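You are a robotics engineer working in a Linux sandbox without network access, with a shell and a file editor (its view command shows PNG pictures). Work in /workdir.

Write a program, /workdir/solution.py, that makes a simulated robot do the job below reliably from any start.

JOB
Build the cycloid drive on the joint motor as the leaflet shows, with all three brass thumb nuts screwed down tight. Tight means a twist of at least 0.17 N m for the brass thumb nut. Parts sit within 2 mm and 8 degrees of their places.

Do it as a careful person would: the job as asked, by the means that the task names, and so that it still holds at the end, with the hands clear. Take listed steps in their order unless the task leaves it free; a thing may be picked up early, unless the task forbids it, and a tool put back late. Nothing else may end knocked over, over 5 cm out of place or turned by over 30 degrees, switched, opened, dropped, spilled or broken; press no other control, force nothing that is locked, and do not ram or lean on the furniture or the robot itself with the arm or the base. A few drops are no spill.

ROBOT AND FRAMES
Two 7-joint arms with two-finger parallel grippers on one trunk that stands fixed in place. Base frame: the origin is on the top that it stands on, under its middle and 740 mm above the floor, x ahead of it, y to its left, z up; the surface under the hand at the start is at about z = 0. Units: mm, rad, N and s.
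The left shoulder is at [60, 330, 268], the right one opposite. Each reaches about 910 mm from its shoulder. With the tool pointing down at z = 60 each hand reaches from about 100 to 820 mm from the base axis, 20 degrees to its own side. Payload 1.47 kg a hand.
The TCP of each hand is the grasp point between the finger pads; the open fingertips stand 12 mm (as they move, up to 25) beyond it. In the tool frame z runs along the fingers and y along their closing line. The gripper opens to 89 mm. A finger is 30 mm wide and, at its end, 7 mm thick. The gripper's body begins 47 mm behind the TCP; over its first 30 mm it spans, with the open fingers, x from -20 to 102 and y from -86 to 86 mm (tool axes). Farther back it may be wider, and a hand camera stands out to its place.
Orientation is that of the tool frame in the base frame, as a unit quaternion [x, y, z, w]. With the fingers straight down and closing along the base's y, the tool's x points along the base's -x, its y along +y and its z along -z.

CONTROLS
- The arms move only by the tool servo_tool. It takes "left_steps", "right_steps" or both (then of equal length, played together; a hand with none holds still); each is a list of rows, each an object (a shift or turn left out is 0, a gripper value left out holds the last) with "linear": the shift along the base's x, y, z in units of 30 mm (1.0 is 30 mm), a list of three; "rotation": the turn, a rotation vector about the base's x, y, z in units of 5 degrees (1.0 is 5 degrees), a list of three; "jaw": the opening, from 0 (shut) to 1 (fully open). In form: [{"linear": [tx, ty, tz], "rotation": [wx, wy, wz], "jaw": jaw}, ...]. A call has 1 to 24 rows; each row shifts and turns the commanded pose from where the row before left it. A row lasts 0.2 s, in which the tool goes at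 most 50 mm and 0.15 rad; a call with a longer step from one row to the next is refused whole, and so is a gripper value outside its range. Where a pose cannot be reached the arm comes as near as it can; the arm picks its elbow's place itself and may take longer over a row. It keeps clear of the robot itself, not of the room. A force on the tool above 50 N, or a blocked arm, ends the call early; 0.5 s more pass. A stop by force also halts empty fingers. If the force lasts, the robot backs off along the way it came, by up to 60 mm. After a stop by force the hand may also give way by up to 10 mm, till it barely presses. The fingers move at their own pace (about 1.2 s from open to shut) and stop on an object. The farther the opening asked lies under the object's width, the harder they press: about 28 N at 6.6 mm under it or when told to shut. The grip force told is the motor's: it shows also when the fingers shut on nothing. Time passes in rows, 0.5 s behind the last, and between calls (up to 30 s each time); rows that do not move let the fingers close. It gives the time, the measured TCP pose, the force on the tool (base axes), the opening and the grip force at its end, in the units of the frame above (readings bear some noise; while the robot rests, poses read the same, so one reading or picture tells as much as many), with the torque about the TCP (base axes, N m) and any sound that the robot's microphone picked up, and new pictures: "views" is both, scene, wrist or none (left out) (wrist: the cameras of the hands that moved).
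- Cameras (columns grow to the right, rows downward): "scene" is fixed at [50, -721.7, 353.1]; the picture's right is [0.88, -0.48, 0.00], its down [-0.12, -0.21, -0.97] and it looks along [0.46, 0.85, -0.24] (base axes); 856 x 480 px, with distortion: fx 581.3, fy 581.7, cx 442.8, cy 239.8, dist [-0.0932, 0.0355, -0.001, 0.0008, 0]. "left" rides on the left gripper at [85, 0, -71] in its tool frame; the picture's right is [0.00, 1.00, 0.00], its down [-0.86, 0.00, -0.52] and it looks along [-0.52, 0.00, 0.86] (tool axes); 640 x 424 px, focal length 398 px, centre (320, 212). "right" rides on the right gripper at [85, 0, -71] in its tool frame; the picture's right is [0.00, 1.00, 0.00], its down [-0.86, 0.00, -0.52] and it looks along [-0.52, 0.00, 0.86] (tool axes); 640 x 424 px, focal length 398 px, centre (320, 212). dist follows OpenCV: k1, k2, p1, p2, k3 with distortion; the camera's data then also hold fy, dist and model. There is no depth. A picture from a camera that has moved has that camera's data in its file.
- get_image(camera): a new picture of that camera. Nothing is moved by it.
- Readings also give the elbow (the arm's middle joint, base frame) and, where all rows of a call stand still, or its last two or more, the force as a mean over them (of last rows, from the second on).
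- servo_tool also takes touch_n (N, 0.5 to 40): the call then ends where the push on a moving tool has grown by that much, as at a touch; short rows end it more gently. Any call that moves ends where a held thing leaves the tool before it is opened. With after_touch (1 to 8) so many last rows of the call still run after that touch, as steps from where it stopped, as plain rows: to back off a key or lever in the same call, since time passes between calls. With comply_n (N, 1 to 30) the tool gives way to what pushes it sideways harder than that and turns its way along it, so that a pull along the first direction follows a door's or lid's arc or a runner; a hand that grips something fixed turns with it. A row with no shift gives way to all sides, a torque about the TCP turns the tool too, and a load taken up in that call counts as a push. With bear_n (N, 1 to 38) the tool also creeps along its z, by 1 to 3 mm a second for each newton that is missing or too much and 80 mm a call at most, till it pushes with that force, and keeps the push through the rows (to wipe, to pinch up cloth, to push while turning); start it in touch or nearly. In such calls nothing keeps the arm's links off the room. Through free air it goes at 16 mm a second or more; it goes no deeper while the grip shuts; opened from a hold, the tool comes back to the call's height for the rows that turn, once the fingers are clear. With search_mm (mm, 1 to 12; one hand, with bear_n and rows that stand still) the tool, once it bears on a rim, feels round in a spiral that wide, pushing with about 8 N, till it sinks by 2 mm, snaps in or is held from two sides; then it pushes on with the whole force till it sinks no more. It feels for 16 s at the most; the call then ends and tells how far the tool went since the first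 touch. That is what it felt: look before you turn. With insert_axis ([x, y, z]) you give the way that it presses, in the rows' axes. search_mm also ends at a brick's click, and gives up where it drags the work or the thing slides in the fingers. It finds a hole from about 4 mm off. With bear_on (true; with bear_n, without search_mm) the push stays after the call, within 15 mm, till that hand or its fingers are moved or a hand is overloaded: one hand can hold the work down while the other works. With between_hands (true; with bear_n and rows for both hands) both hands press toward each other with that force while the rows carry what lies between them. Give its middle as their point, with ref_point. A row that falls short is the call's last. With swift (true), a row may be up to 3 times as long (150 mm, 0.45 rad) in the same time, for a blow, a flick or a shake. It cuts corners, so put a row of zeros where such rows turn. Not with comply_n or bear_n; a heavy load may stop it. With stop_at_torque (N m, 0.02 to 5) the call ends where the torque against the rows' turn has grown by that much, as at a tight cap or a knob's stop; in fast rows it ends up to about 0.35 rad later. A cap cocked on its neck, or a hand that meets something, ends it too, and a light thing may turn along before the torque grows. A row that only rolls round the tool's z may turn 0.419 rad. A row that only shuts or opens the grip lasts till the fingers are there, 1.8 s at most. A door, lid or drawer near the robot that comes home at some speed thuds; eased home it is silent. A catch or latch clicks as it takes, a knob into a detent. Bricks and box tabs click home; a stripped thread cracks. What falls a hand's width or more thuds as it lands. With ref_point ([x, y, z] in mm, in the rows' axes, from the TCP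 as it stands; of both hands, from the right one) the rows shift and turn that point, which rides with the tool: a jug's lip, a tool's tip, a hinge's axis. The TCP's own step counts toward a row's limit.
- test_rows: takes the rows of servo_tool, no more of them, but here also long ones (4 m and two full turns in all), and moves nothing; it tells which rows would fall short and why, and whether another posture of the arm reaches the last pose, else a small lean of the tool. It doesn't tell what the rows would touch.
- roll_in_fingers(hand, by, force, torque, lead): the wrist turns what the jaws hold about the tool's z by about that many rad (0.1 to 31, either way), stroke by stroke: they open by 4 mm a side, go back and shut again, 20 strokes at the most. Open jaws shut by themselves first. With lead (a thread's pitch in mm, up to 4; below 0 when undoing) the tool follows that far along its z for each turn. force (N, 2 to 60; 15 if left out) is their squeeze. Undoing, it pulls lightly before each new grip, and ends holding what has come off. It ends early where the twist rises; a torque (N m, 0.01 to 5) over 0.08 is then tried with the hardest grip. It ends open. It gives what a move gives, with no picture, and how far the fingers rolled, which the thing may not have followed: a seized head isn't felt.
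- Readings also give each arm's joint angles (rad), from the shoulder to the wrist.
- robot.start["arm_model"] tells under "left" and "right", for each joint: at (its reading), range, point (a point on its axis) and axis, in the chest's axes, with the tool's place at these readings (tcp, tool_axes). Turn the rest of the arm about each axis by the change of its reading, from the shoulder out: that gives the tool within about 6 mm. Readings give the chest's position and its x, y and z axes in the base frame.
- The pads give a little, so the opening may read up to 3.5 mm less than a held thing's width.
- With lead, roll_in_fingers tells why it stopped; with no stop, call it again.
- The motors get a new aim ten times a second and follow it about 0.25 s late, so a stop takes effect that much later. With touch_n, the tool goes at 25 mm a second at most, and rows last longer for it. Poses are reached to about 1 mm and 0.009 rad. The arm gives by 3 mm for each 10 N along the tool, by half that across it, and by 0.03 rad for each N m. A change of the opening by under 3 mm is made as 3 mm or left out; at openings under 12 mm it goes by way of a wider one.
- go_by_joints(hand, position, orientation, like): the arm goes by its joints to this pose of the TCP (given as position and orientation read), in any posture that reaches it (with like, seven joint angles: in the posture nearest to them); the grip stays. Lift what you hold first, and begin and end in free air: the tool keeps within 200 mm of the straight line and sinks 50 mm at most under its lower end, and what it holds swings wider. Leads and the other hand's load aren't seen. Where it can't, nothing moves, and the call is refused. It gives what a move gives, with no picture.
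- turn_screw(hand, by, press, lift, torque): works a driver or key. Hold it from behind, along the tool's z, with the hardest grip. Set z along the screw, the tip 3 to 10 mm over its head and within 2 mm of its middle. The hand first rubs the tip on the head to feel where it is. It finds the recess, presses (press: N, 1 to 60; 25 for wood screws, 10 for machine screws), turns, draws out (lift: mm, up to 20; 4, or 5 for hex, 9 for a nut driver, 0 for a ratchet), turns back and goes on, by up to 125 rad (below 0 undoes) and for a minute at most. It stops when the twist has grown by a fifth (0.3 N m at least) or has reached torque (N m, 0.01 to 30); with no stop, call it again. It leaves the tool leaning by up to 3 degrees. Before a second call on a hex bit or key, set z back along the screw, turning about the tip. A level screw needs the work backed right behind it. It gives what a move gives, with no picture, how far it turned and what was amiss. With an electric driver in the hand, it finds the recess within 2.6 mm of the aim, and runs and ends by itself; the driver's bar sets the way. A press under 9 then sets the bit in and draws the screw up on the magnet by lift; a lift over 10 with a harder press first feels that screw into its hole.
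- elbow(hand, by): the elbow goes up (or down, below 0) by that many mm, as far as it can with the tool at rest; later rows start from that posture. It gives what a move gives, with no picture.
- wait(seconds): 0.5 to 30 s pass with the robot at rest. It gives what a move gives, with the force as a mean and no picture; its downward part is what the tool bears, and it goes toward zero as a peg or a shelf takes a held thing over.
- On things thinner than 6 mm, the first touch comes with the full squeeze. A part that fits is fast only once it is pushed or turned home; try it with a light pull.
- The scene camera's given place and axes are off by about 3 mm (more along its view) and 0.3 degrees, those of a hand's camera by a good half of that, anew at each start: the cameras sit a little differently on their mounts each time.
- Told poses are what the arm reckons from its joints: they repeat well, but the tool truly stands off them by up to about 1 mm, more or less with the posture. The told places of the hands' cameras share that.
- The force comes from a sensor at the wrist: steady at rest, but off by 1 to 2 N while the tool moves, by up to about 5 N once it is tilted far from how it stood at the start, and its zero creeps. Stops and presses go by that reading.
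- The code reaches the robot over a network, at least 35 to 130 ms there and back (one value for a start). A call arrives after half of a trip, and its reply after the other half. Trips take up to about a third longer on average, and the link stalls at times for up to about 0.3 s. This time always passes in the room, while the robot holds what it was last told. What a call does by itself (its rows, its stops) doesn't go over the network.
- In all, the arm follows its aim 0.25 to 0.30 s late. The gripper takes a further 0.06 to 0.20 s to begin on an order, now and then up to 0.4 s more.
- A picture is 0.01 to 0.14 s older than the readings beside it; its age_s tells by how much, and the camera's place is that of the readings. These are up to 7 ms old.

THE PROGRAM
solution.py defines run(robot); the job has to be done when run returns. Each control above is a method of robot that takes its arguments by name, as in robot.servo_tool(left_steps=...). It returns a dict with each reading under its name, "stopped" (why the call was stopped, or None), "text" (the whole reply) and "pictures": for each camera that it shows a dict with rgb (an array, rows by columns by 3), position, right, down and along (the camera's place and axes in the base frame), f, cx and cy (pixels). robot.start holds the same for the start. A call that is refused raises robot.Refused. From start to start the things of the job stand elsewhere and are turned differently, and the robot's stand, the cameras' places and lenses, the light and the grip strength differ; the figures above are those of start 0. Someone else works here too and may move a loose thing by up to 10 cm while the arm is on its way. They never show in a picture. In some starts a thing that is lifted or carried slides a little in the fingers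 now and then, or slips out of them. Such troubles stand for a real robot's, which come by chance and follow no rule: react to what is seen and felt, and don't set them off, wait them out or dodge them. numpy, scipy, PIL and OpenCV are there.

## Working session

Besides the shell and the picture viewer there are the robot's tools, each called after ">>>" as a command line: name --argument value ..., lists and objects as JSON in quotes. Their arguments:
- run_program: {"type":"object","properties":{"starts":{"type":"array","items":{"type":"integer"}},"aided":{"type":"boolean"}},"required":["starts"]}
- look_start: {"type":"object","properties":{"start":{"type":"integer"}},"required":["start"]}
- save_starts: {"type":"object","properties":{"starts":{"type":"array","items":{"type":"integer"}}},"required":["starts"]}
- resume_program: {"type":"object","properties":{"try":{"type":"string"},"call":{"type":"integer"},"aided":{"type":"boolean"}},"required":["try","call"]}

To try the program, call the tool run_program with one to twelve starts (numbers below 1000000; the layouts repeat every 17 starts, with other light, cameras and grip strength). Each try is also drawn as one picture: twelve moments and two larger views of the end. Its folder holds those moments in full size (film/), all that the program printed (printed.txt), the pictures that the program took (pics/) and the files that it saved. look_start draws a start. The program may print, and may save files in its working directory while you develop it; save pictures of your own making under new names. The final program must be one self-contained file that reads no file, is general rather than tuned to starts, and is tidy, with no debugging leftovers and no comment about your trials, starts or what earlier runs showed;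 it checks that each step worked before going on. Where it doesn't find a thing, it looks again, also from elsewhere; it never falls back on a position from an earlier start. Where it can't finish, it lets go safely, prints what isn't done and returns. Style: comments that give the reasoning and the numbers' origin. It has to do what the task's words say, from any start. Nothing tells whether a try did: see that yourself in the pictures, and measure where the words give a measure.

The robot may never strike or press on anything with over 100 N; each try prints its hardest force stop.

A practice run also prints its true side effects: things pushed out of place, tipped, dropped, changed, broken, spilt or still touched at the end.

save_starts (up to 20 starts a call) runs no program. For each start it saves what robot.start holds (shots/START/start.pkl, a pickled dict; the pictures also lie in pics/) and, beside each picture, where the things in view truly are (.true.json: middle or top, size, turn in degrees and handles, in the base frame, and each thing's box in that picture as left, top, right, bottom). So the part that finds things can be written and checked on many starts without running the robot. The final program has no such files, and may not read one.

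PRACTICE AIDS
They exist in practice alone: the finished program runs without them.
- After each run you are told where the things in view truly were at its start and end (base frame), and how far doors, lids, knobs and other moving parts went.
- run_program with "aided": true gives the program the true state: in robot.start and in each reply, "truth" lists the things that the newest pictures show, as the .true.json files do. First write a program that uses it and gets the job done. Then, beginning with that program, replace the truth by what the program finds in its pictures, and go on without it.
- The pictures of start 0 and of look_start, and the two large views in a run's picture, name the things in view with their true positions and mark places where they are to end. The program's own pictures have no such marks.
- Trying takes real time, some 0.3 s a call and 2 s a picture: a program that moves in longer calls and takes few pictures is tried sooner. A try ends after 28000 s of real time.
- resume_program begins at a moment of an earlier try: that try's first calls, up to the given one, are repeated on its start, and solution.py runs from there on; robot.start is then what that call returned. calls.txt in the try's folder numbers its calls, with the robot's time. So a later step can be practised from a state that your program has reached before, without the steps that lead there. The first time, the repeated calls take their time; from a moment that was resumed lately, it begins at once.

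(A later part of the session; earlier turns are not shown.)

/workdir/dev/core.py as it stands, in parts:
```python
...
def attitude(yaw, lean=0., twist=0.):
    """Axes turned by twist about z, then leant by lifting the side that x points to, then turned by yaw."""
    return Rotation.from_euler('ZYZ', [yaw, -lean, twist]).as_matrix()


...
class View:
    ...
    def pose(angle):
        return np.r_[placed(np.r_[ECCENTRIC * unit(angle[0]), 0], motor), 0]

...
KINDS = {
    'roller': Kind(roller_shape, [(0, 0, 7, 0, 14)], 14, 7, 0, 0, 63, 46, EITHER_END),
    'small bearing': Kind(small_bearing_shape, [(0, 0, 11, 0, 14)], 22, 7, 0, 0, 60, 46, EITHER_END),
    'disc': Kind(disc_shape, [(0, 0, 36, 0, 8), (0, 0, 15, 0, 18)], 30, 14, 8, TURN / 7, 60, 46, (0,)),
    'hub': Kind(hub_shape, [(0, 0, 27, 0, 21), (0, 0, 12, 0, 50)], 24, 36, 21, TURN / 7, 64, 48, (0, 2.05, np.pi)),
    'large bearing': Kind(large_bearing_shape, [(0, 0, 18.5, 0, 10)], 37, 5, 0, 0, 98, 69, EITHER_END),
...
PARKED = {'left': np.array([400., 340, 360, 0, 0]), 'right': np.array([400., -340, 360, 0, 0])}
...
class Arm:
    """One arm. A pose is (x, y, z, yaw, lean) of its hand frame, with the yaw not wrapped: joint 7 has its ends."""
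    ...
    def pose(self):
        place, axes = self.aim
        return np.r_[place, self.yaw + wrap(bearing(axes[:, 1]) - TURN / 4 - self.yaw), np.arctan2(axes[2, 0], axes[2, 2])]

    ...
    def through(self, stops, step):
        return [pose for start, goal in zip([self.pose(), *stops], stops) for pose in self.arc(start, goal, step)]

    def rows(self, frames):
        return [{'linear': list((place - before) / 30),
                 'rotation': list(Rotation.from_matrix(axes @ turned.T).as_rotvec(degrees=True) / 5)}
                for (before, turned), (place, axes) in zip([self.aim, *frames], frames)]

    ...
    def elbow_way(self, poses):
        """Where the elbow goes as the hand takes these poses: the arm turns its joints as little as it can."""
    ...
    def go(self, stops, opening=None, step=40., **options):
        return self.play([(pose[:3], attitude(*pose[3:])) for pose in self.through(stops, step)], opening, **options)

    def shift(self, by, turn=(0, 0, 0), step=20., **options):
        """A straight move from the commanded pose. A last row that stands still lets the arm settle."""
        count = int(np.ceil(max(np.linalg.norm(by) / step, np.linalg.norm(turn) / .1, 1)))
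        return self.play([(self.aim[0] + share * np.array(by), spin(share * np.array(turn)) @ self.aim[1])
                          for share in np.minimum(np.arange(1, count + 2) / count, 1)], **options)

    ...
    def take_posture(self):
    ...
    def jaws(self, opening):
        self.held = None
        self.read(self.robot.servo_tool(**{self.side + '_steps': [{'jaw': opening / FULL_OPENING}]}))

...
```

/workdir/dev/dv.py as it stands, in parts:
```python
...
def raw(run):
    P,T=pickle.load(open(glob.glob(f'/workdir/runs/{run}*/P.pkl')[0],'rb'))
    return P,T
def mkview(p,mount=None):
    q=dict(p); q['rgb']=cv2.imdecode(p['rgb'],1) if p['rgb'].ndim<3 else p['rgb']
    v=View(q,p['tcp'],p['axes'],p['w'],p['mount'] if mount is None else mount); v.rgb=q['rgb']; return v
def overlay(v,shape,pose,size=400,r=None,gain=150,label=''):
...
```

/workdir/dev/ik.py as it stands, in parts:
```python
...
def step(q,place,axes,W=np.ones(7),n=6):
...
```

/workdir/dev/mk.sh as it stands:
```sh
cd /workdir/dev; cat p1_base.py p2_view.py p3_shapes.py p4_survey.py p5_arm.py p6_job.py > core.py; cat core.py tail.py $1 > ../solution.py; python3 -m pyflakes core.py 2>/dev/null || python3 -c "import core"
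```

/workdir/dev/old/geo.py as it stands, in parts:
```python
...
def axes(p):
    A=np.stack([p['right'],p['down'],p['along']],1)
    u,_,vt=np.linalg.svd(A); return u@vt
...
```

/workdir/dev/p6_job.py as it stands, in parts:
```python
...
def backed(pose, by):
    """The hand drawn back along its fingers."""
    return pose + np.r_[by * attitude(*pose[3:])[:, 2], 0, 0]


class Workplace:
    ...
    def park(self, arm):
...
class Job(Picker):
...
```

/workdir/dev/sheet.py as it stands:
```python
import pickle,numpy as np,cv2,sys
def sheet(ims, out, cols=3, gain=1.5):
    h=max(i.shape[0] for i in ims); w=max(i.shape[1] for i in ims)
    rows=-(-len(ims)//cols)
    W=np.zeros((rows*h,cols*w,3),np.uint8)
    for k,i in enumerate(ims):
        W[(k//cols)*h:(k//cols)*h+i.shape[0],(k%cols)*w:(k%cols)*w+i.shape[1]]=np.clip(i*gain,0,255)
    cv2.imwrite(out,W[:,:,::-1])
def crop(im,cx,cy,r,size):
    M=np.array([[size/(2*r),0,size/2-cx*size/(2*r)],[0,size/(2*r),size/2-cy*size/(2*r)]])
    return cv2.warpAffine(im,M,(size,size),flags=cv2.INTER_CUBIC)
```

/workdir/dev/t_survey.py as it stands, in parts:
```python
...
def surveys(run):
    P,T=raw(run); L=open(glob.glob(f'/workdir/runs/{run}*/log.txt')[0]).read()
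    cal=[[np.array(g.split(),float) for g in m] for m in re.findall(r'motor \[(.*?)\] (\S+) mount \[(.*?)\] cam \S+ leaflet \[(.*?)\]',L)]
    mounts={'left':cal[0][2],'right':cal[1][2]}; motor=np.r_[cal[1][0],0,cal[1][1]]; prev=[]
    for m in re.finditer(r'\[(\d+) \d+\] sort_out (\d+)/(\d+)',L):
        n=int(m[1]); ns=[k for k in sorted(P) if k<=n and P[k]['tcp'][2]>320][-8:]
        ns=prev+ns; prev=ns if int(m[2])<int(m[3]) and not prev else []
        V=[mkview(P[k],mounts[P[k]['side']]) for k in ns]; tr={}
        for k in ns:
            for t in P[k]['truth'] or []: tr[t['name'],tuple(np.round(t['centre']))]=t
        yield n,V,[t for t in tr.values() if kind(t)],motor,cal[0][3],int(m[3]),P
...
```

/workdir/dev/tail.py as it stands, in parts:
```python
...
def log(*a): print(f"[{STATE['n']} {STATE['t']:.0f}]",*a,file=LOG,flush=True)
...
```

```bash
cd /workdir; awk '{n=substr($1,2)+0} (n>=300&&n<=410)' runs/027_start1/log.txt | grep -v located | cut -c1-215; echo; awk '{n=substr($1,2)+0} (n>=518&&n<=560)||(n>=712)' runs/027_start1/log.txt | grep -v "located\|test" | cut -c1-215 | head -70
```

```text
[300 402] sort_out 14/14 co(460,-184) di(350,-126) nu(316,414) nu(208,92) nu(278,150) hu(332,-234) la(136,-182) sm(140,54) ro(456,-2) ro(278,272) ro(382,276) ro(324,224) ro(524,54) ro(198,220)
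[301 411]    go_by_joints left {} [400.0, 340.1, 360.3] [0.0, -0.2, 0.0] 0.0  []
[304 418] approach roller [456.  -2.   7.] tilt 0.00 yaw 0.00 left [456.    -2.    28.1   -0.79   0.  ] cost -9.6 elbow [ 74.9 166.  516. ] swing -116
[306 418] identified roller [454.22  -2.93   7.  ] tilt 1.57 yaw 0.97 share 0.87
[309 421] identified roller [454.73  -2.78   6.96] tilt 1.57 yaw 0.96 share 0.75
[310 422] examine REPLAN
[311 424] pick None
[313 428] approach roller [454.73  -2.78   6.96] tilt 1.57 yaw 0.96 left [449.02 -10.99  28.06  -2.18   0.  ] cost -0.0 elbow [ 97.9 206.  536. ] swing -68
[315 429] identified roller [453.89  -3.38   6.98] tilt 1.57 yaw -2.24 share 0.76
[318 431] identified roller [453.99  -3.4    6.98] tilt 1.57 yaw -2.24 share 0.78
[321 435]    servo_tool left {'touch_n': 6} [448.1, -12.0, 43.9] [0.1, -0.3, 0.0] 24.0 stopped in row 8 (left hand): the force on the tool changed by as much as was asked; the c []
[322 436] pick None
[326 447]    go_by_joints left {} [400.2, 340.3, 359.9] [-0.3, -0.4, 0.0] 24.0  []
[328 452] approach roller [453.99  -3.4    6.98] tilt 1.57 yaw -2.24 left [460.16   4.47  28.08   0.91   0.  ] cost 1.9 elbow [ 44.   88.  441.1] swing -198
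[330 454] identified roller [453.13  -4.05   7.  ] tilt 1.57 yaw 2.48 share 0.62
[333 456] identified roller [452.9   -4.06   7.05] tilt 1.57 yaw -0.72 share 0.55
[334 457] examine REPLAN
[335 458] pick None
[339 469] approach roller [452.9   -4.06   7.05] tilt 1.57 yaw -0.72 left [460.42 -10.64  28.15  -0.72   0.  ] cost 1.2 elbow [ 79.1 160.9 512. ] swing -116
[341 470] identified roller [454.65  -3.08   7.  ] tilt 1.57 yaw 0.97 share 0.87
[344 473] identified roller [454.77  -3.03   7.  ] tilt 1.57 yaw 0.98 share 0.87
[345 474] examine REPLAN
[346 475] pick None
[348 480] approach roller [454.77  -3.03   7.  ] tilt 1.57 yaw 0.98 left [458.71   2.84  30.79  -2.16   0.75] cost 3.8 elbow [219.  208.9 488.1] swing -35
[350 481] identified roller [454.22  -4.03   7.01] tilt 0.00 yaw -0.00 share 0.59
[353 484] identified roller [454.08  -4.07   7.04] tilt 1.57 yaw 2.48 share 0.72
[354 485] examine REPLAN
[355 486] pick None
[359 497]    go_by_joints left {} [399.8, 340.4, 360.3] [-0.1, -0.2, -0.3] 24.0  []
[361 502] approach roller [454.08  -4.07   7.04] tilt 1.57 yaw 2.48 left [453.02  -3.24  31.46  -0.67   0.5 ] cost 7.9 elbow [-91. 181. 477.] swing -211
[363 503] identified roller [454.76  -3.4    6.99] tilt 1.57 yaw 2.48 share 0.87
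[366 505] identified roller [455.01  -3.22   6.96] tilt 1.57 yaw 2.49 share 0.84
[371 513] pick roller [-11.08   0.   -21.91] tilt 1.08 yaw -3.12 w 14.1 at [436.8  10.4  70.9]
[374 519]    servo_tool left {'touch_n': 3} [474.7, 82.8, 29.5] [-0.7, -0.1, -0.1] 14.1 stopped in row 10 (left hand): the force on the tool changed by as much as was asked; the  []
[376 522] set_aside roller [472.46 104.67   7.  ] tilt 0.00 yaw -1.50 hand [477.18  38.15  96.71  -1.5   -0.6 ]
[380 530]    go_by_joints left {} [400.0, 340.3, 360.2] [0.1, -0.3, 0.1] 25.6  []
[382 535] approach roller [472.46 104.67   7.  ] tilt 0.00 yaw -1.50 left [472.46 104.67  28.1   -0.79   0.  ] cost -12.2 elbow [ 87.2 237.1 548.9] swing -68
[384 536] identified roller [472.66 101.55   7.  ] tilt 1.57 yaw -3.07 share 0.80
[387 538] identified roller [473.17 101.84   6.99] tilt 1.57 yaw -3.06 share 0.64
[388 540] examine REPLAN
[389 541] pick None
[394 554] approach roller [473.17 101.84   6.99] tilt 1.57 yaw -3.06 left [463.21 101.01  28.09  -3.06   0.  ] cost -5.5 elbow [114.  306.  560.1] swing 6
[396 555] identified roller [471.47 101.87   6.98] tilt 1.57 yaw -3.07 share 0.74
[399 557] identified roller [471.43 101.61   6.88] tilt 1.57 yaw -3.07 share 0.76
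[404 564] pick roller [-10.06   0.   -21.46] tilt 1.57 yaw -0.02 w 14.1 at [461.1 101.   44.1]
[404 564] travel no left [471.37 120.1   43.18  -1.5    1.15]
[407 571]    servo_tool left {'touch_n': 3} [470.4, 173.2, 27.8] [0.6, 0.5, 0.5] 14.1 stopped in row 10 (left hand): the force on the tool changed by as much as was asked; the  []
[409 574] set_aside roller [465.27 158.66   7.  ] tilt 0.00 yaw 1.24 hand [493.88 242.4   59.86  -1.9    1.15]

[518 724] likeliest roller [  0. 302. 398.   0.]
[518 724] sort_out 12/13 co(460,-184) di(350,-126) nu(278,148) nu(316,414) nu(208,92) hu(332,-236) la(138,-182) sm(526,52) ro(324,224) ro(278,272) ro(382,276) ro(198,220)
[519 742]    go_by_joints left {} [400.0, 340.5, 359.9] [0.4, -0.6, -0.1] 0.0  []
[536 764] likeliest roller [  0.01 310.    -4.     3.  ]
[536 764] hunt roller [198. 220.   7.] tilt 0.00 yaw 0.00
[539 774]    go_by_joints left {} [400.2, 340.5, 360.3] [0.3, -0.3, -0.3] 0.0  []
[543 783] approach small bearing [526.  52.   7.] tilt 0.00 yaw 0.00 left [526.    52.    28.1   -2.88   0.  ] cost -8.2 elbow [230.1 344.8 512.1] swing 100
[545 784] identified small bearing [522.97  54.    10.99] tilt 1.57 yaw -1.53 share 0.61
[548 787] identified small bearing [519.94  53.83  10.98] tilt 1.57 yaw -1.53 share 0.46
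[549 788] examine REPLAN
[550 790] pick None
[555 803] approach small bearing [519.94  53.83  10.98] tilt 1.57 yaw -1.53 left [520.36  43.84  32.08  -1.53   0.  ] cost 1.7 elbow [240.9 358.  503. ] swing 119
[557 804] identified small bearing [524.37  53.43  11.  ] tilt 1.57 yaw -0.53 share 0.43
[560 807] identified small bearing [525.86  52.5   10.97] tilt 1.57 yaw -0.30 share 0.33
[712 1023] examine REPLAN
[713 1024] pick None
[717 1033] approach small bearing [387.89 276.97  11.02] tilt 1.57 yaw 1.50 left [388.6  286.94  32.12   1.5    0.  ] cost -7.0 elbow [ 29.1  63.1 394.8] swing -269
[719 1034] identified small bearing [381.13 278.82  10.99] tilt 1.57 yaw -0.51 share 0.61
[722 1037] identified small bearing [381.13 280.51  10.97] tilt 1.57 yaw -0.32 share 0.50
[723 1038] examine REPLAN
[724 1039] pick None
[728 1050] approach small bearing [381.13 280.51  10.97] tilt 1.57 yaw -0.32 left [379.86 280.93  34.28  -0.32   0.5 ] cost 3.1 elbow [-148.9  539.9  236. ] swing 187
[730 1050] identified small bearing [383.96 279.91  11.  ] tilt 1.57 yaw 1.46 share 0.54
[731 1053]    servo_tool left {} [350.8, 294.2, 100.1] [-1.1, 0.2, 1.5] 32.0 stopped in row 3 (left hand): the arm was blocked (upper arm on something outside); the co []
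[733 1054] identified small bearing [385.74 278.24  10.98] tilt 1.57 yaw 1.79 share 0.35
[734 1056]    servo_tool left {} [350.3, 292.8, 101.7] [-0.1, -0.3, 0.7] 32.0 stopped in row 1 (left hand): the arm was blocked (upper arm on something outside); the co []
[734 1056] examine REPLAN
[735 1057] pick None
[735 1057] travel no left [400. 340. 360.   0.   0.]
[736 1060]    servo_tool left {} [303.5, 306.1, 217.0] [0.2, -0.4, -0.1] 32.0 stopped in row 4 (left hand): the arm was blocked (forearm on something outside); the comm []
[737 1063]    go_by_joints left {} [400.2, 340.1, 360.4] [0.7, -0.1, -0.5] 32.0  []
[739 1068] approach small bearing [385.74 278.24  10.98] tilt 1.57 yaw 1.79 left [388.3  266.6   31.36  -1.35  -0.6 ] cost -3.2 elbow [ 76.1 196.1 533.1] swing -116
[741 1069] identified small bearing [382.38 270.27  11.01] tilt 1.57 yaw 0.24 share 0.58
[744 1071] identified small bearing [382.12 270.9   11.01] tilt 1.57 yaw 0.23 share 0.42
[745 1073] examine RAISED Missed()
[773 1104] likeliest small bearing [  0.61 280.   270.     0.  ]
[773 1104] likeliest roller [  0. 330. 392.   0.]
[773 1104] sort_out 12/13 co(460,-184) di(350,-126) nu(278,148) nu(208,92) nu(316,414) hu(332,-236) la(136,-182) sm(280,270) ro(324,224) ro(382,276) ro(524,54) ro(198,220)
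[774 1113]    go_by_joints left {} [400.0, 340.2, 360.3] [0.9, -0.1, -0.4] 0.0  []
[800 1140] likeliest small bearing [  0.64 280.   270.     0.  ]
[800 1140] likeliest roller [  0. 330. 430.   0.]
[800 1140] sort_out 12/13 co(460,-184) di(350,-126) nu(316,414) nu(208,92) nu(278,150) hu(332,-236) la(136,-182) sm(280,270) ro(324,224) ro(382,276) ro(524,54) ro(198,220)
[801 1153]    go_by_joints left {} [400.3, 339.8, 360.5] [0.5, -0.1, -0.3] 0.0  []
[818 1175] likeliest roller [  0.01 320.    30.     3.  ]
[818 1175] hunt roller [198. 220.   7.] tilt 0.00 yaw 0.00
[821 1185]    go_by_joints left {} [400.0, 340.0, 360.4] [0.6, -0.2, -0.6] 0.0  []
[824 1191] approach small bearing [280. 270.   7.] tilt 0.00 yaw 0.00 left [280.   270.    28.1   -0.26   0.  ] cost -11.5 elbow [-130.  155.  416.] swing -219
[826 1192] identified small bearing [278.53 271.71  10.99] tilt 1.57 yaw 1.98 share 0.43
[829 1195] identified small bearing [279.18 271.92  10.98] tilt 1.57 yaw -1.54 share 0.50
[830 1196] examine REPLAN
[831 1197] pick None
[834 1202]    go_by_joints left {} [399.7, 340.0, 360.5] [1.0, -0.4, -0.2] 32.0  []
[834 1202] cpu 171 elbow y (589.0, 731, [350.8, 294.2, 100.1])
```

View /workdir/runs/027_start11/film.png

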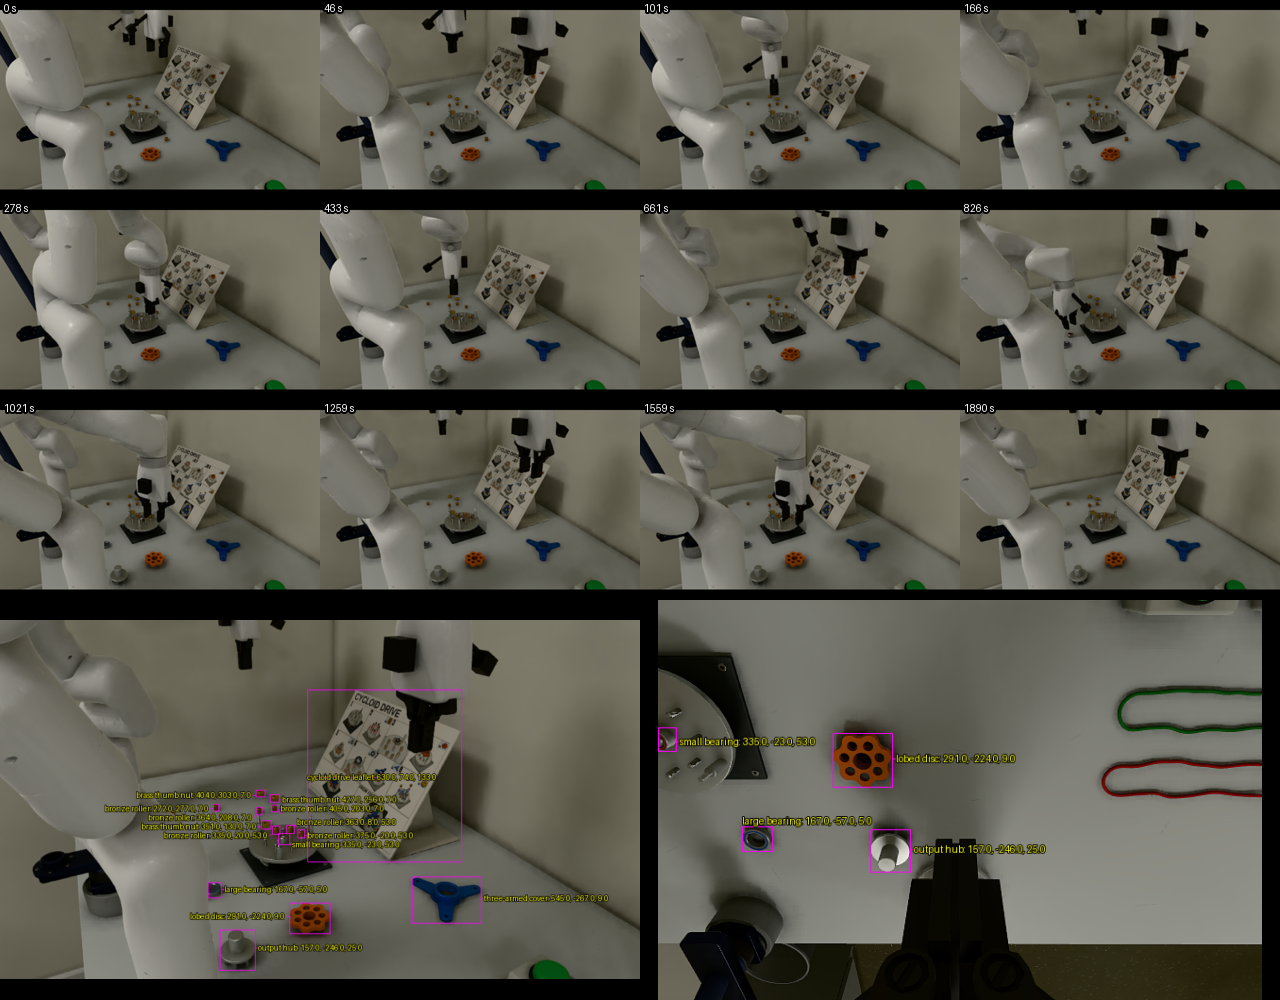

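```bash
cd /workdir/runs; for d in 01[1-9]* 02[0-5]*; do f=$d/log.txt; [ -f $f ] || f=$d/printed.txt; echo "== $d $(wc -l < $d/calls.txt) picks $(grep -c ' pick [a-z]' $f)"; grep -B3 "left the tool" $f | grep -v "located\|test" | cut -c1-170; done 2>/dev/null | head -120
```

```text
== 011_start1 73 picks 0
== 012_start1 176 picks 0
== 013_start1 487 picks 0
== 014_start1 294 picks 0
== 015_start0 336 picks 0
[51 95] locate roller from [391.28 137.27  -0.    -0.61] d [-0.35  0.08 -0.    0.  ] share 0.89
[53 98] grip [ -0.42  -0.   -28.37  -2.17] w 13.9 at [390.7 137.7  28.3]
[55 100] locate roller from [ -0.42  -0.   -28.37  -2.17] d [-0.02  1.52 -0.    0.  ] share 0.63
[57 102]    servo_tool left {} [388.0, 99.2, 134.8] [-0.5, -0.2, -0.2] 0.0 stopped in row 7 (left hand): the held thing left the tool; the commanded pose is now the  []
--
[181 264] home_in [ 0.97  0.19 -0.6 ]
[183 267] grip [ -0.74  -0.   -28.03  -0.56] w 13.6 at [554.1 265.6  27.8]
[185 268] locate roller from [ -0.74  -0.   -28.03  -0.56] d [-0.22  1.34 -0.04  0.  ] share 0.75
[187 269]    servo_tool left {} [514.5, 204.3, 134.3] [-0.2, -0.6, 0.1] 0.0 stopped in row 5 (left hand): the held thing left the tool; the commanded pose is now the  []
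== 015_start2 402 picks 0
== 015_start3 385 picks 0
== 015_start4 398 picks 0
== 015_start5 392 picks 0
[337 716] locate nut from [149.92 232.92   0.    -0.39] d [ 1.15  0.65 -0.    0.  ] share 0.91
[339 717] locate nut from [151.07 233.57  -0.    -0.39] d [ 0.02 -1.49 -0.    0.  ] share 0.85
[342 721] grip [  0.08  -0.   -29.34   0.55] w 23.9 at [151.  232.5  29.1]
[343 722]    servo_tool right {} [150.7, 232.2, 79.4] [-0.4, 0.6, 0.4] 0.0 stopped in row 3 (right hand): the held thing left the tool; the commanded pose is now the []
== 015_start6 440 picks 0
[104 148] locate roller from [358.37 202.1   -0.    -0.92] d [ 0.27  0.13 -0.    0.  ] share 0.89
[106 152] grip [  0.13   0.   -28.41  -0.51] w 14.0 at [358.3 202.2  28.3]
[108 153] locate roller from [  0.13   0.   -28.41  -0.51] d [ 0.12  1.33 -0.06  0.  ] share 0.67
[110 155]    servo_tool left {} [317.7, 78.5, 134.5] [-0.2, -0.1, -0.2] 0.0 stopped in row 9 (left hand): the held thing left the tool; the commanded pose is now the  []
--
[236 331] locate small bearing from [223.65  50.98   0.    -0.  ] d [-0.72 -0.18  0.   -0.  ] share 0.81
[238 335] grip [  0.65  -0.   -28.08   2.88] w 21.6 at [224.   50.7  27.8]
[240 336] locate small bearing from [  0.65  -0.   -28.08   2.88] d [-0.3  -0.03  0.15 -0.  ] share 0.93
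[242 338]    servo_tool left {} [255.5, 40.3, 134.0] [-0.3, -0.2, -0.1] 0.0 stopped in row 7 (left hand): the held thing left the tool; the commanded pose is now the  []
== 016_start7 32 picks 0
== 017_start7 36 picks 0
== 018_start0 310 picks 6
[262 295] identified roller [363.29 354.29   6.98] tilt 0.00 yaw -0.00 share 0.86
[267 302] pick roller [  0.03  -0.   -20.92] tilt 0.00 yaw -0.00 w 13.9 at [363.3 354.   44. ]
[271 307]    servo_tool left {} [380.1, 153.1, 51.4] [-0.4, -0.8, -0.1] 0.0 stopped in row 14 (left hand): the held thing left the tool; the commanded pose is now the []
== 019_start0 35 picks 0
== 020_start0 104 picks 0
== 021_start0 58 picks 0
== 022_start0 1751 picks 22
[686 1318] identified nut* [303.3  -24.85  82.36] tilt 0.01 yaw 0.00 share 0.87
[691 1324]    servo_tool right {} [295.3, -32.8, 107.7] [-0.1, -0.6, -0.2] 24.0 stopped in row 3 (right hand): the force on the tool passed its limit at 50 N (the reading
[691 1324] pick nut* [  9.44  -0.   -22.05] tilt 0.01 yaw -0.79 w 24.0 at [295.3 -32.8 107.7]
[693 1326]    servo_tool right {} [291.8, -52.5, 126.5] [0.1, -0.2, -0.2] 0.0 stopped in row 3 (right hand): the held thing left the tool; the commanded pose is now the [
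--
[784 1449] identified nut* [303.36 -24.77  82.72] tilt 0.01 yaw 0.00 share 0.90
[789 1455]    servo_tool right {} [297.4, -35.1, 107.0] [-0.8, -1.7, 2.0] 23.1 stopped in row 3 (right hand): the force on the tool passed its limit at 50 N (the reading 
[789 1455] pick nut* [  9.73   0.   -20.06] tilt 0.01 yaw -1.04 w 23.1 at [297.4 -35.1 107. ]
[791 1457]    servo_tool right {} [291.2, -60.9, 124.1] [-0.6, -0.2, -0.1] 0.0 stopped in row 3 (right hand): the held thing left the tool; the commanded pose is now the 
--
[873 1564] identified nut* [303.55 -24.51  83.17] tilt 0.00 yaw 0.00 share 0.87
[880 1572]    servo_tool right {} [298.4, -32.4, 149.0] [-0.6, -0.3, -0.6] 0.0 stopped in row 4 (right hand): the held thing left the tool; the commanded pose is now the 
--
[962 1683] identified nut* [303.23 -24.56  83.42] tilt 0.01 yaw 0.00 share 0.90
[967 1690]    servo_tool right {} [296.0, -30.9, 149.0] [-0.9, -0.8, -0.4] 0.0 stopped in row 4 (right hand): the held thing left the tool; the commanded pose is now the 
--
[1048 1800] identified nut* [303.13 -24.61  82.78] tilt 0.01 yaw 0.00 share 0.89
[1053 1806]    servo_tool right {} [298.9, -33.7, 148.0] [-1.0, -1.0, -0.6] 0.0 stopped in row 4 (right hand): the held thing left the tool; the commanded pose is now the
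--
[1136 1920] identified nut* [303.61 -24.28  83.63] tilt 0.02 yaw 0.00 share 0.91
[1143 1929]    servo_tool right {} [298.0, -33.8, 108.0] [-1.7, -1.1, -0.5] 23.1 stopped in row 3 (right hand): the force on the tool passed its limit at 50 N (the readin
[1143 1929] pick nut* [  9.65   0.   -20.87] tilt 0.01 yaw -1.05 w 23.1 at [298.  -33.8 108. ]
[1145 1930]    servo_tool right {} [293.4, -54.2, 125.7] [-1.0, -0.9, -0.3] 0.0 stopped in row 3 (right hand): the held thing left the tool; the commanded pose is now the
--
[1227 2039] identified nut* [303.24 -24.67  82.81] tilt 0.01 yaw 0.00 share 0.90
[1232 2043] home_in [ 1.23 -0.46  1.29]
[1235 2049]    servo_tool right {} [296.7, -32.1, 148.2] [-0.7, -0.6, -0.7] 0.0 stopped in row 4 (right hand): the held thing left the tool; the commanded pose is now the
--
[1317 2159] identified nut* [303.3  -24.21  83.75] tilt 0.01 yaw 0.00 share 0.88
[1323 2167]    servo_tool right {} [298.0, -32.7, 148.7] [-1.1, -0.4, -0.4] 0.0 stopped in row 4 (right hand): the held thing left the tool; the commanded pose is now the
--
[1404 2278] identified nut* [303.47 -24.31  83.46] tilt 0.02 yaw 0.00 share 0.91
[1409 2284]    servo_tool right {} [298.3, -33.3, 149.5] [-1.6, -0.9, -0.7] 0.0 stopped in row 4 (right hand): the held thing left the tool; the commanded pose is now the
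--
[1491 2395] identified nut* [303.26 -24.53  83.1 ] tilt 0.01 yaw 0.00 share 0.89
[1498 2404]    servo_tool right {} [297.1, -31.6, 150.1] [-1.9, -0.3, -0.2] 0.0 stopped in row 4 (right hand): the held thing left the tool; the commanded pose is now the
--
[1578 2511] identified nut* [304.32 -24.58  82.  ] tilt 0.02 yaw -0.00 share 0.93
[1584 2519]    servo_tool left {} [298.6, -16.0, 146.8] [-0.2, -1.4, -0.9] 0.0 stopped in row 4 (left hand): the held thing left the tool; the commanded pose is now the  
--
[1674 2639]    servo_tool right {} [297.5, -34.6, 107.8] [-2.1, -0.7, -1.2] 23.1 stopped in row 3 (right hand): the force on the tool passed its limit at 50 N (the readin
[1674 2639] pick nut* [ 10.05   0.   -21.15] tilt 0.01 yaw -1.04 w 23.1 at [297.5 -34.6 107.8]
[1676 2640]    servo_tool right {} [297.1, -35.2, 110.1] [-1.6, -0.5, -1.0] 23.1 stopped in row 2 (right hand): the force on the tool passed its limit at 50 N (the readin
[1678 2641]    servo_tool right {} [297.7, -47.1, 126.2] [-1.8, -0.6, -0.7] 0.0 stopped in row 3 (right hand): the held thing left the tool; the commanded pose is now the
== 023_start10 597 picks 18
== 023_start14 785 picks 21
== 023_start8 645 picks 19
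== 023_start9 431 picks 10
[307 401] identified roller [149.04 239.62   7.  ] tilt 0.00 yaw 0.00 share 0.77
[312 410] pick roller [  0.22  -0.   -24.73] tilt 0.30 yaw 0.81 w 13.6 at [163.6 226.2  73.2]
[314 412]    servo_tool left {} [243.8, 141.5, 47.0] [-0.4, 0.0, 0.0] 0.0 stopped in row 9 (left hand): the held thing left the tool; the commanded pose is now the  []
== 024_start7 130 picks 0
== 025_start5 714 picks 19
== 025_start6 1694 picks 10
[75 103] identified roller [451.34 -23.93   6.97] tilt 0.00 yaw -0.00 share 0.86
[82 112] pick roller [  0.16   0.   -21.53] tilt 0.00 yaw -0.52 w 13.5 at [450.9 -24.9  44.6]
[86 115]    servo_tool right {} [415.9, 2.6, 123.0] [0.1, -0.2, -0.8] 0.0 stopped in row 7 (right hand): the held thing left the tool; the commanded pose is now the []
== 025_start7 683 picks 17
== 025_start9 680 picks 20
```

```bash
cd /workdir/dev; cat > t2.py <<'E'
from dv import *
P,T=raw('027_start1'); ims=[]
for n in (306,309,315,318,330,333,341,344,350,353,363,366):
    p=P[n]; v=mkview(p); name,p0,p1,sh,hand=p['fits'][-1]
    t=min([t for t in p['truth'] if 'roller' in t['name']],key=lambda t:np.hypot(t['centre'][0]-454,t['centre'][1]+3)); print(n,t['centre'],t['yaw'],t.get('tilt'),[k for k in t])
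    ims.append(overlay(v,KINDS[name].shape,p1,300,label=f'{n} yaw {p1[3]:.2f} {sh:.2f}'))
sheet(ims,'/workdir/pics/s.png',6,1)
E
python3 t2.py | cut -c1-150
```

```text
306 [433.0, 54.0, 7.0] 128.0 90 ['name', 'centre', 'size', 'yaw', 'tilt', 'foot_top_z']
309 [433.0, 54.0, 7.0] 128.0 90 ['name', 'centre', 'size', 'yaw', 'tilt', 'foot_top_z']Traceback (most recent call last):
  File "/workdir/dev/t2.py", line 4, in <module>
    p=P[n]; v=mkview(p); name,p0,p1,sh,hand=p['fits'][-1]
      ~^^^
KeyError: 315
```

View /workdir/pics/s.png

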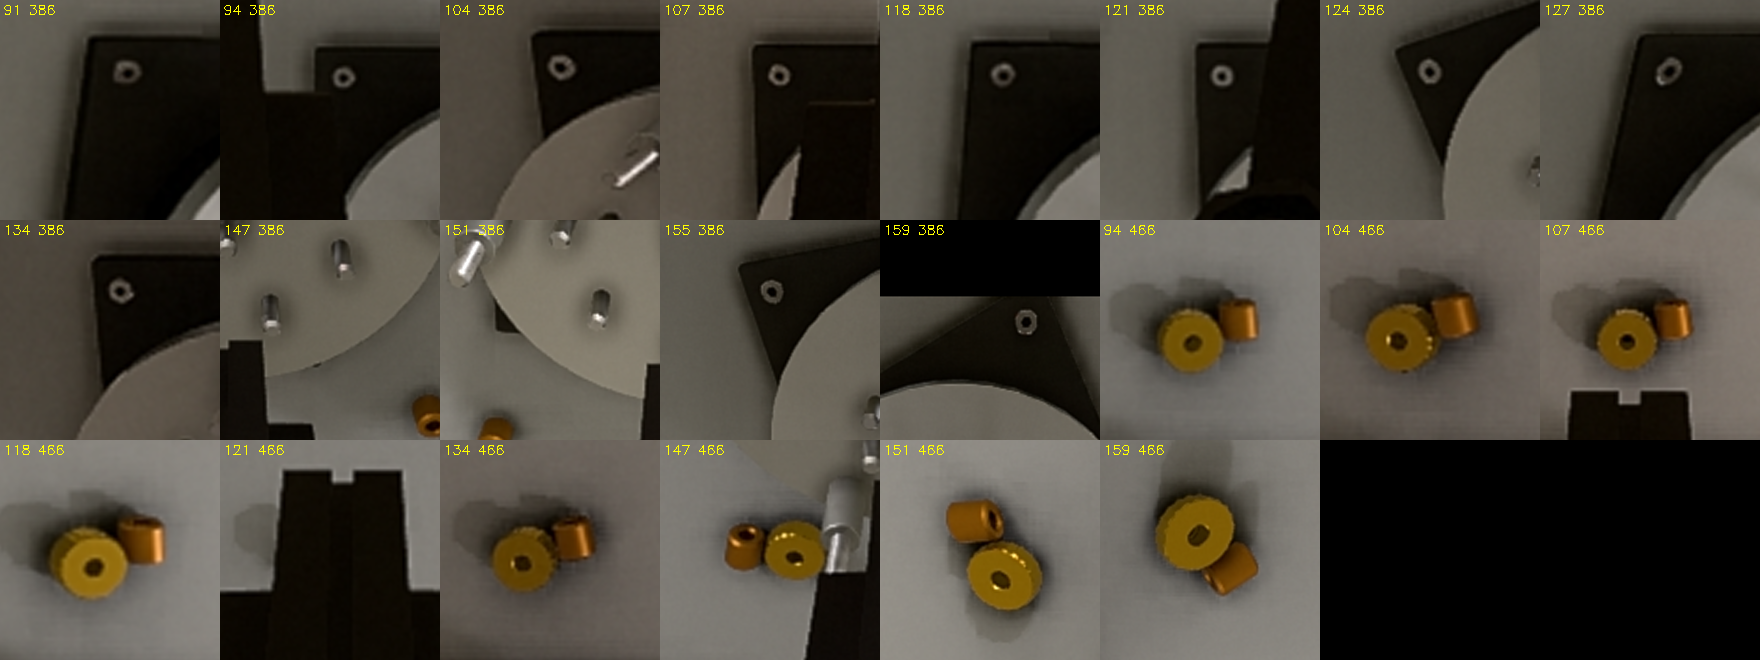

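```bash
cd /workdir/dev; sed -i "s#glob.glob(f'/workdir/runs/{run}\*/P.pkl')\[0\]#sorted(glob.glob(f'/workdir/runs/{run}*/P.pkl'),key=len)[0]#" dv.py; sed -i "s#glob.glob(f'/workdir/runs/{run}\*/log.txt')\[0\]#f'/workdir/runs/{run}/log.txt'#" t_survey.py; sed -i 's/,\[k for k in t\])/)/' t2.py; python3 t2.py | cut -c1-150
```

```text
306 [455.0, -3.0, 7.0] 143.0 90
309 [455.0, -3.0, 7.0] 143.0 90
315 [455.0, -3.0, 7.0] 143.0 90
318 [455.0, -3.0, 7.0] 143.0 90
330 [455.0, -3.0, 7.0] 143.0 90
333 [455.0, -3.0, 7.0] 143.0 90
341 [455.0, -3.0, 7.0] 143.0 90
344 [455.0, -3.0, 7.0] 143.0 90
350 [455.0, -3.0, 7.0] 143.0 90
353 [455.0, -3.0, 7.0] 143.0 90
363 [455.0, -3.0, 7.0] 143.0 90
366 [455.0, -3.0, 7.0] 143.0 90
```

View /workdir/pics/s.png

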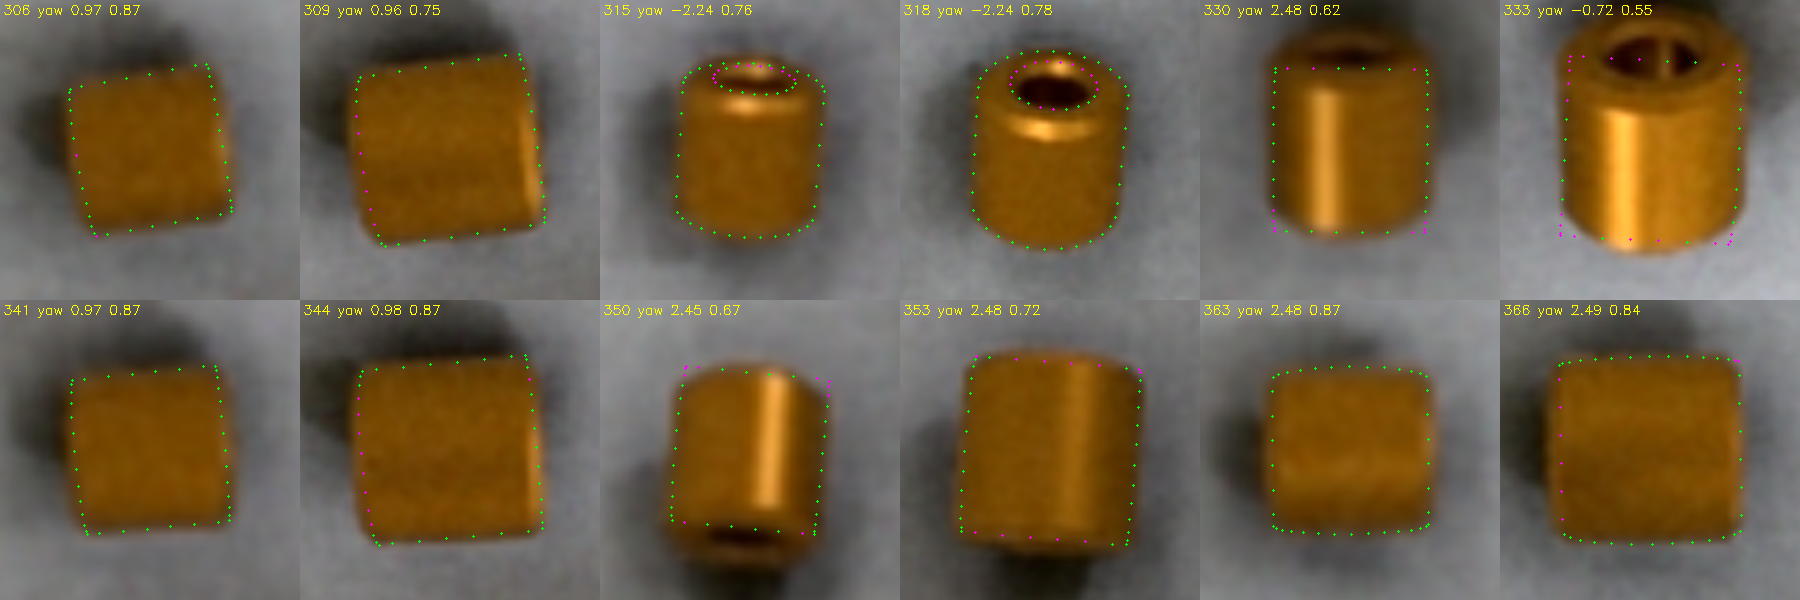

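```bash
cd /workdir/dev; cat > exp_probe.py <<'E'
def _run(robot):
    j=Job(robot)
    for a in j.arms[::-1]: j.park(a)
    a=j.arms[0]
    def probe(stud,yaw,pts,w):
        for k,(x,y) in enumerate(pts):
            p=np.r_[stud-(attitude(yaw)@[x,y,0])[:2],125,yaw,0]
            if k==0: a.go([np.r_[p[:2],200,yaw,0]],opening=w)
            a.go([p]); s=a.shift([0,0,-96],step=4,touch_n=4)
            log('PROBE',w,(x,y),'z_hand %.1f'%(89-a.place[2]) if s else 'free',(stud-a.place[:2])@a.axes[:2,:2]); a.shift([0,0,125-a.place[2]])
        a.shift([0,0,60])
    s0=np.array([398.,130]); s1=np.array([303.5,184.6])
    for w in (24,46):
        probe(s0,np.pi/2,[(0,y+w/2-12) for y in (38,46,54,60,66,72,78)]+[(20,54),(-20,54),(28,44),(-28,44)],w)
    probe(s0,0,[(-30,0),(-36,0),(-45,0),(-30,20)],24)
    probe(s1,-1.05,[(30,0),(36,0),(45,0),(60,0),(75,0),(90,0),(105,0),(115,0),(90,26),(90,34),(50,26)],24)
E
sh mk.sh exp_probe.py
```

```text
(no output)
```

>>> run_program --starts '[7]' --aided true

```text
start 7: the program ran to its end; ended at 337 s after 148 calls; force stops 1, the hardest at 50 N; side effects: none; picture: runs/028_start7/film.png
truly, at the start (base frame, mm): bronze roller middle [513.0, 153.0, 7.0], turned 140.0 degrees; bronze roller middle [417.0, 346.0, 7.0], turned 89.0 degrees; bronze roller middle [234.0, 119.0, 7.0], turned 41.0 degrees; bronze roller middle [316.0, 421.0, 7.0], turned 105.0 degrees; bronze roller middle [449.0, 231.0, 7.0], turned -173.0 degrees; bronze roller middle [158.0, 63.0, 7.0], turned 61.0 degrees; bronze roller middle [505.0, 92.0, 7.0], turned -112.0 degrees; small bearing middle [459.0, 21.0, 7.0], turned 28.0 degrees; large bearing middle [382.0, -236.0, 5.0], turned -10.0 degrees; lobed disc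 middle [501.0, -83.0, 9.0], turned 169.0 degrees; output hub middle [400.0, -108.0, 25.0], turned 35.0 degrees; three-armed cover middle [246.0, -39.0, 9.0], turned -100.0 degrees; brass thumb nut middle [463.0, 287.0, 7.0], turned -166.0 degrees; brass thumb nut middle [505.0, 6.0, 7.0], turned 107.0 degrees; brass thumb nut middle [297.0, 303.0, 7.0], turned 42.0 degrees; cycloid drive leaflet middle [664.0, 130.0, 133.0], turned -90.0 degrees
truly, at the end (base frame, mm): bronze roller middle [513.0, 153.0, 7.0], turned 140.0 degrees; bronze roller middle [417.0, 346.0, 7.0], turned 89.0 degrees; bronze roller middle [234.0, 119.0, 7.0], turned 41.0 degrees; bronze roller middle [316.0, 421.0, 7.0], turned 105.0 degrees; bronze roller middle [449.0, 231.0, 7.0], turned -173.0 degrees; bronze roller middle [158.0, 63.0, 7.0], turned 61.0 degrees; bronze roller middle [505.0, 92.0, 7.0], turned -112.0 degrees; small bearing middle [459.0, 21.0, 7.0], turned 28.0 degrees; large bearing middle [382.0, -236.0, 5.0], turned -10.0 degrees; lobed disc middle [501.0, -83.0, 9.0], turned 169.0 degrees; output hub middle [400.0, -108.0, 25.0], turned 35.0 degrees; three-armed cover middle [246.0, -39.0, 9.0], turned -100.0 degrees; brass thumb nut middle [463.0, 287.0, 7.0], turned -166.0 degrees; brass thumb nut middle [505.0, 6.0, 7.0], turned 107.0 degrees; brass thumb nut middle [297.0, 303.0, 7.0], turned 42.0 degrees; cycloid drive leaflet middle [664.0, 130.0, 133.0], turned -90.0 degrees
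```

```bash
cd /workdir; grep PROBE runs/028_start7/log.txt | cut -c1-100
```

```text
[7 17] PROBE 24 (0, 38.0) z_hand 25.9 [ 0.18 38.6 ]
[10 24] PROBE 24 (0, 46.0) z_hand 32.7 [ 0.03 46.3 ]
[13 31] PROBE 24 (0, 54.0) z_hand 35.9 [ 0.15 53.8 ]
[16 39] PROBE 24 (0, 60.0) z_hand 39.8 [-0.84 60.2 ]
[19 46] PROBE 24 (0, 66.0) z_hand 43.5 [ 0.28 65.2 ]
[23 55] PROBE 24 (0, 72.0) free [ 0.8 71.6]
[27 63] PROBE 24 (0, 78.0) free [ 0.02 77.9 ]
[31 72] PROBE 24 (20, 54) free [20.25 54.14]
[35 81] PROBE 24 (-20, 54) free [-19.95  53.86]
[39 90] PROBE 24 (28, 44) free [28.42 44.12]
[43 100] PROBE 24 (-28, 44) free [-27.78  44.08]
[48 109] PROBE 46 (0, 49.0) z_hand 28.3 [-0.26 49.4 ]
[51 116] PROBE 46 (0, 57.0) z_hand 35.0 [ 0.8  56.81]
[54 123] PROBE 46 (0, 65.0) z_hand 41.0 [-0.22 64.9 ]
[57 131] PROBE 46 (0, 71.0) z_hand 45.8 [ 0.2 71.6]
[61 140] PROBE 46 (0, 77.0) free [-0.11 75.8 ]
[65 148] PROBE 46 (0, 83.0) free [-0.43 82.2 ]
[69 157] PROBE 46 (0, 89.0) free [-0.15 88.3 ]
[73 166] PROBE 46 (20, 54) free [19.35 53.05]
[77 175] PROBE 46 (-20, 54) free [-20.65  53.04]
[81 184] PROBE 46 (28, 44) free [27.78 43.28]
[85 193] PROBE 46 (-28, 44) free [-28.52  43.22]
[91 207] PROBE 24 (-30, 0) free [-29.    -0.06]
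[95 216] PROBE 24 (-36, 0) free [-34.7   -0.47]
[99 224] PROBE 24 (-45, 0) free [-43.9   -0.29]
[103 233] PROBE 24 (-30, 20) free [-29.24  19.84]
[108 245] PROBE 24 (30, 0) z_hand 47.5 [30.46  0.91]
[111 253] PROBE 24 (36, 0) z_hand 57.9 [35.98 -0.58]
[114 262] PROBE 24 (45, 0) z_hand 57.9 [44.85  0.29]
[118 270] PROBE 24 (60, 0) free [60.03  0.25]
[122 279] PROBE 24 (75, 0) free [75.46  0.65]
[126 288] PROBE 24 (90, 0) free [90.45  0.26]
[130 298] PROBE 24 (105, 0) free [105.37   0.38]
[134 307] PROBE 24 (115, 0) free [115.2    0.86]
[138 316] PROBE 24 (90, 26) free [90.25 26.52]
[142 324] PROBE 24 (90, 34) free [90.21 34.72]
[146 333] PROBE 24 (50, 26) free [50.79 26.43]
```

```bash
cd /workdir; grep -B2 -A1 "its limit" runs/028_start7/log.txt | cut -c1-250; cd dev; cat > t_elbow5.py <<'E'
from ik import *
np.set_printoptions(suppress=True,precision=2,linewidth=200)
class R: start=S
a=Arm(R,'left'); a.joints=np.array([-1.026,-0.663,0.675,2.082,0.398,1.602,-0.443]); s=PARKED['left']; a.aim=(s[:3],attitude(0)); a.yaw=0
g=backed(np.array([379.86,280.93,34.28,-0.32,0.5]),160); way=np.array([s]+a.through([g],35)); way[:,2]=360; way=a.through([*way,g],45.5)
q=a.joints; E=a.elbow_way(way)[1::2]
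for p,e in zip(way,E): q=step(q,p[:3],attitude(*p[3:])); print(p,e,q)
E
python3 t_elbow5.py
```

```text
[99 224] PROBE 24 (-45, 0) free [-43.9   -0.29]
[103 233] PROBE 24 (-30, 20) free [-29.24  19.84]
[108 245]    servo_tool left {'touch_n': 4} [287.6, 210.6, 41.5] [-0.1, 0.8, -0.3] 24.1 stopped in row 23 (left hand): the force on the tool passed its limit at 50 N (the reading []
[108 245] PROBE 24 (30, 0) z_hand 47.5 [30.46  0.91]
[400. 340. 360.   0.   0.] [ 11.89 186.95 524.67] [-1.03 -0.66  0.68  2.08  0.39  1.6  -0.45]
[387.01 333.54 360.    -0.05   0.07] [-12.89 172.77 510.13] [-0.96 -0.76  0.61  2.17  0.44  1.57 -0.52]
[373.9  327.57 360.    -0.09   0.14] [-36.86 162.59 494.4 ] [-0.91 -0.85  0.54  2.25  0.48  1.54 -0.58]
[360.68 322.08 360.    -0.14   0.21] [-60.29 155.73 477.34] [-0.85 -0.95  0.48  2.33  0.52  1.52 -0.64]
[347.37 317.09 360.    -0.18   0.29] [-82.83 151.71 458.99] [-0.8  -1.04  0.42  2.41  0.55  1.5  -0.7 ]
[333.99 312.59 360.    -0.23   0.36] [-104.13  150.11  439.37] [-0.76 -1.12  0.36  2.48  0.57  1.49 -0.75]
[320.54 308.58 360.    -0.27   0.43] [-123.82  150.52  418.54] [-0.72 -1.21  0.3   2.55  0.6   1.48 -0.8 ]
[307.05 305.06 360.    -0.32   0.5 ] [-141.55  152.51  396.6 ] [-0.68 -1.3   0.24  2.61  0.61  1.49 -0.85]
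[307.05 305.06 322.94  -0.32   0.5 ] [-149.13  148.67  377.77] [-0.66 -1.36  0.27  2.73  0.65  1.43 -0.86]
[307.05 305.06 285.88  -0.32   0.5 ] [-157.05  147.98  359.77] [-0.64 -1.43  0.31  2.85  0.69  1.38 -0.88]
[307.05 305.06 248.82  -0.32   0.5 ] [-165.47  150.35  342.54] [-0.6  -1.48  0.37  2.96  0.75  1.33 -0.89]
[307.05 305.06 211.75  -0.32   0.5 ] [-175.05  157.05  327.18] [-0.55 -1.53  0.44  3.07  0.83  1.26 -0.89]
[307.05 305.06 174.69  -0.32   0.5 ] [-186.58  170.27  316.4 ] [-0.47 -1.55  0.55  3.17  0.93  1.18 -0.89]
```

```bash
cd /workdir/dev; cat > exp_e3.py <<'E'
def _run(robot):
    j=Job(robot)
    for a in j.arms[::-1]: j.park(a)
    a=j.arms[0]; a.jaws(32)
    def trial(pose,z=None):
        a.take_posture(); s=a.pose(); g=backed(np.array(pose,float),160); way=np.array([s]+a.through([g],35)); way[:,2]=360; way=a.through([*way,g,backed(g,-100)],45.5)
        r=robot.test_rows(left_steps=a.rows([(p[:3],attitude(*p[3:])) for p in way[-24:]])); log(pose,{k:v for k,v in r.items() if 'left' not in k and 'right' not in k})
        for p in way[:-7]: a.go([p],step=46)
        for p in way[-7:]:
            e=a.elbow_way([p])[-1]; t=STATE['t']; st=a.go([p],step=46); log('   ',a.place.round(),a.elbow.round(),(a.elbow-e).round(),a.joints,round(STATE['t']-t,1),st)
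        a.go([backed(a.pose(),120)]); a.shift([0,0,360-a.place[2]])
    trial([379.86,280.93,34.28,-0.32,0.5]); trial([234,120,28,0,0]); trial([200,250,28,0.5,0]); trial([150,239,28,-.8,-.45])
E
sh mk.sh exp_e3.py
```

```text
(no output)
```

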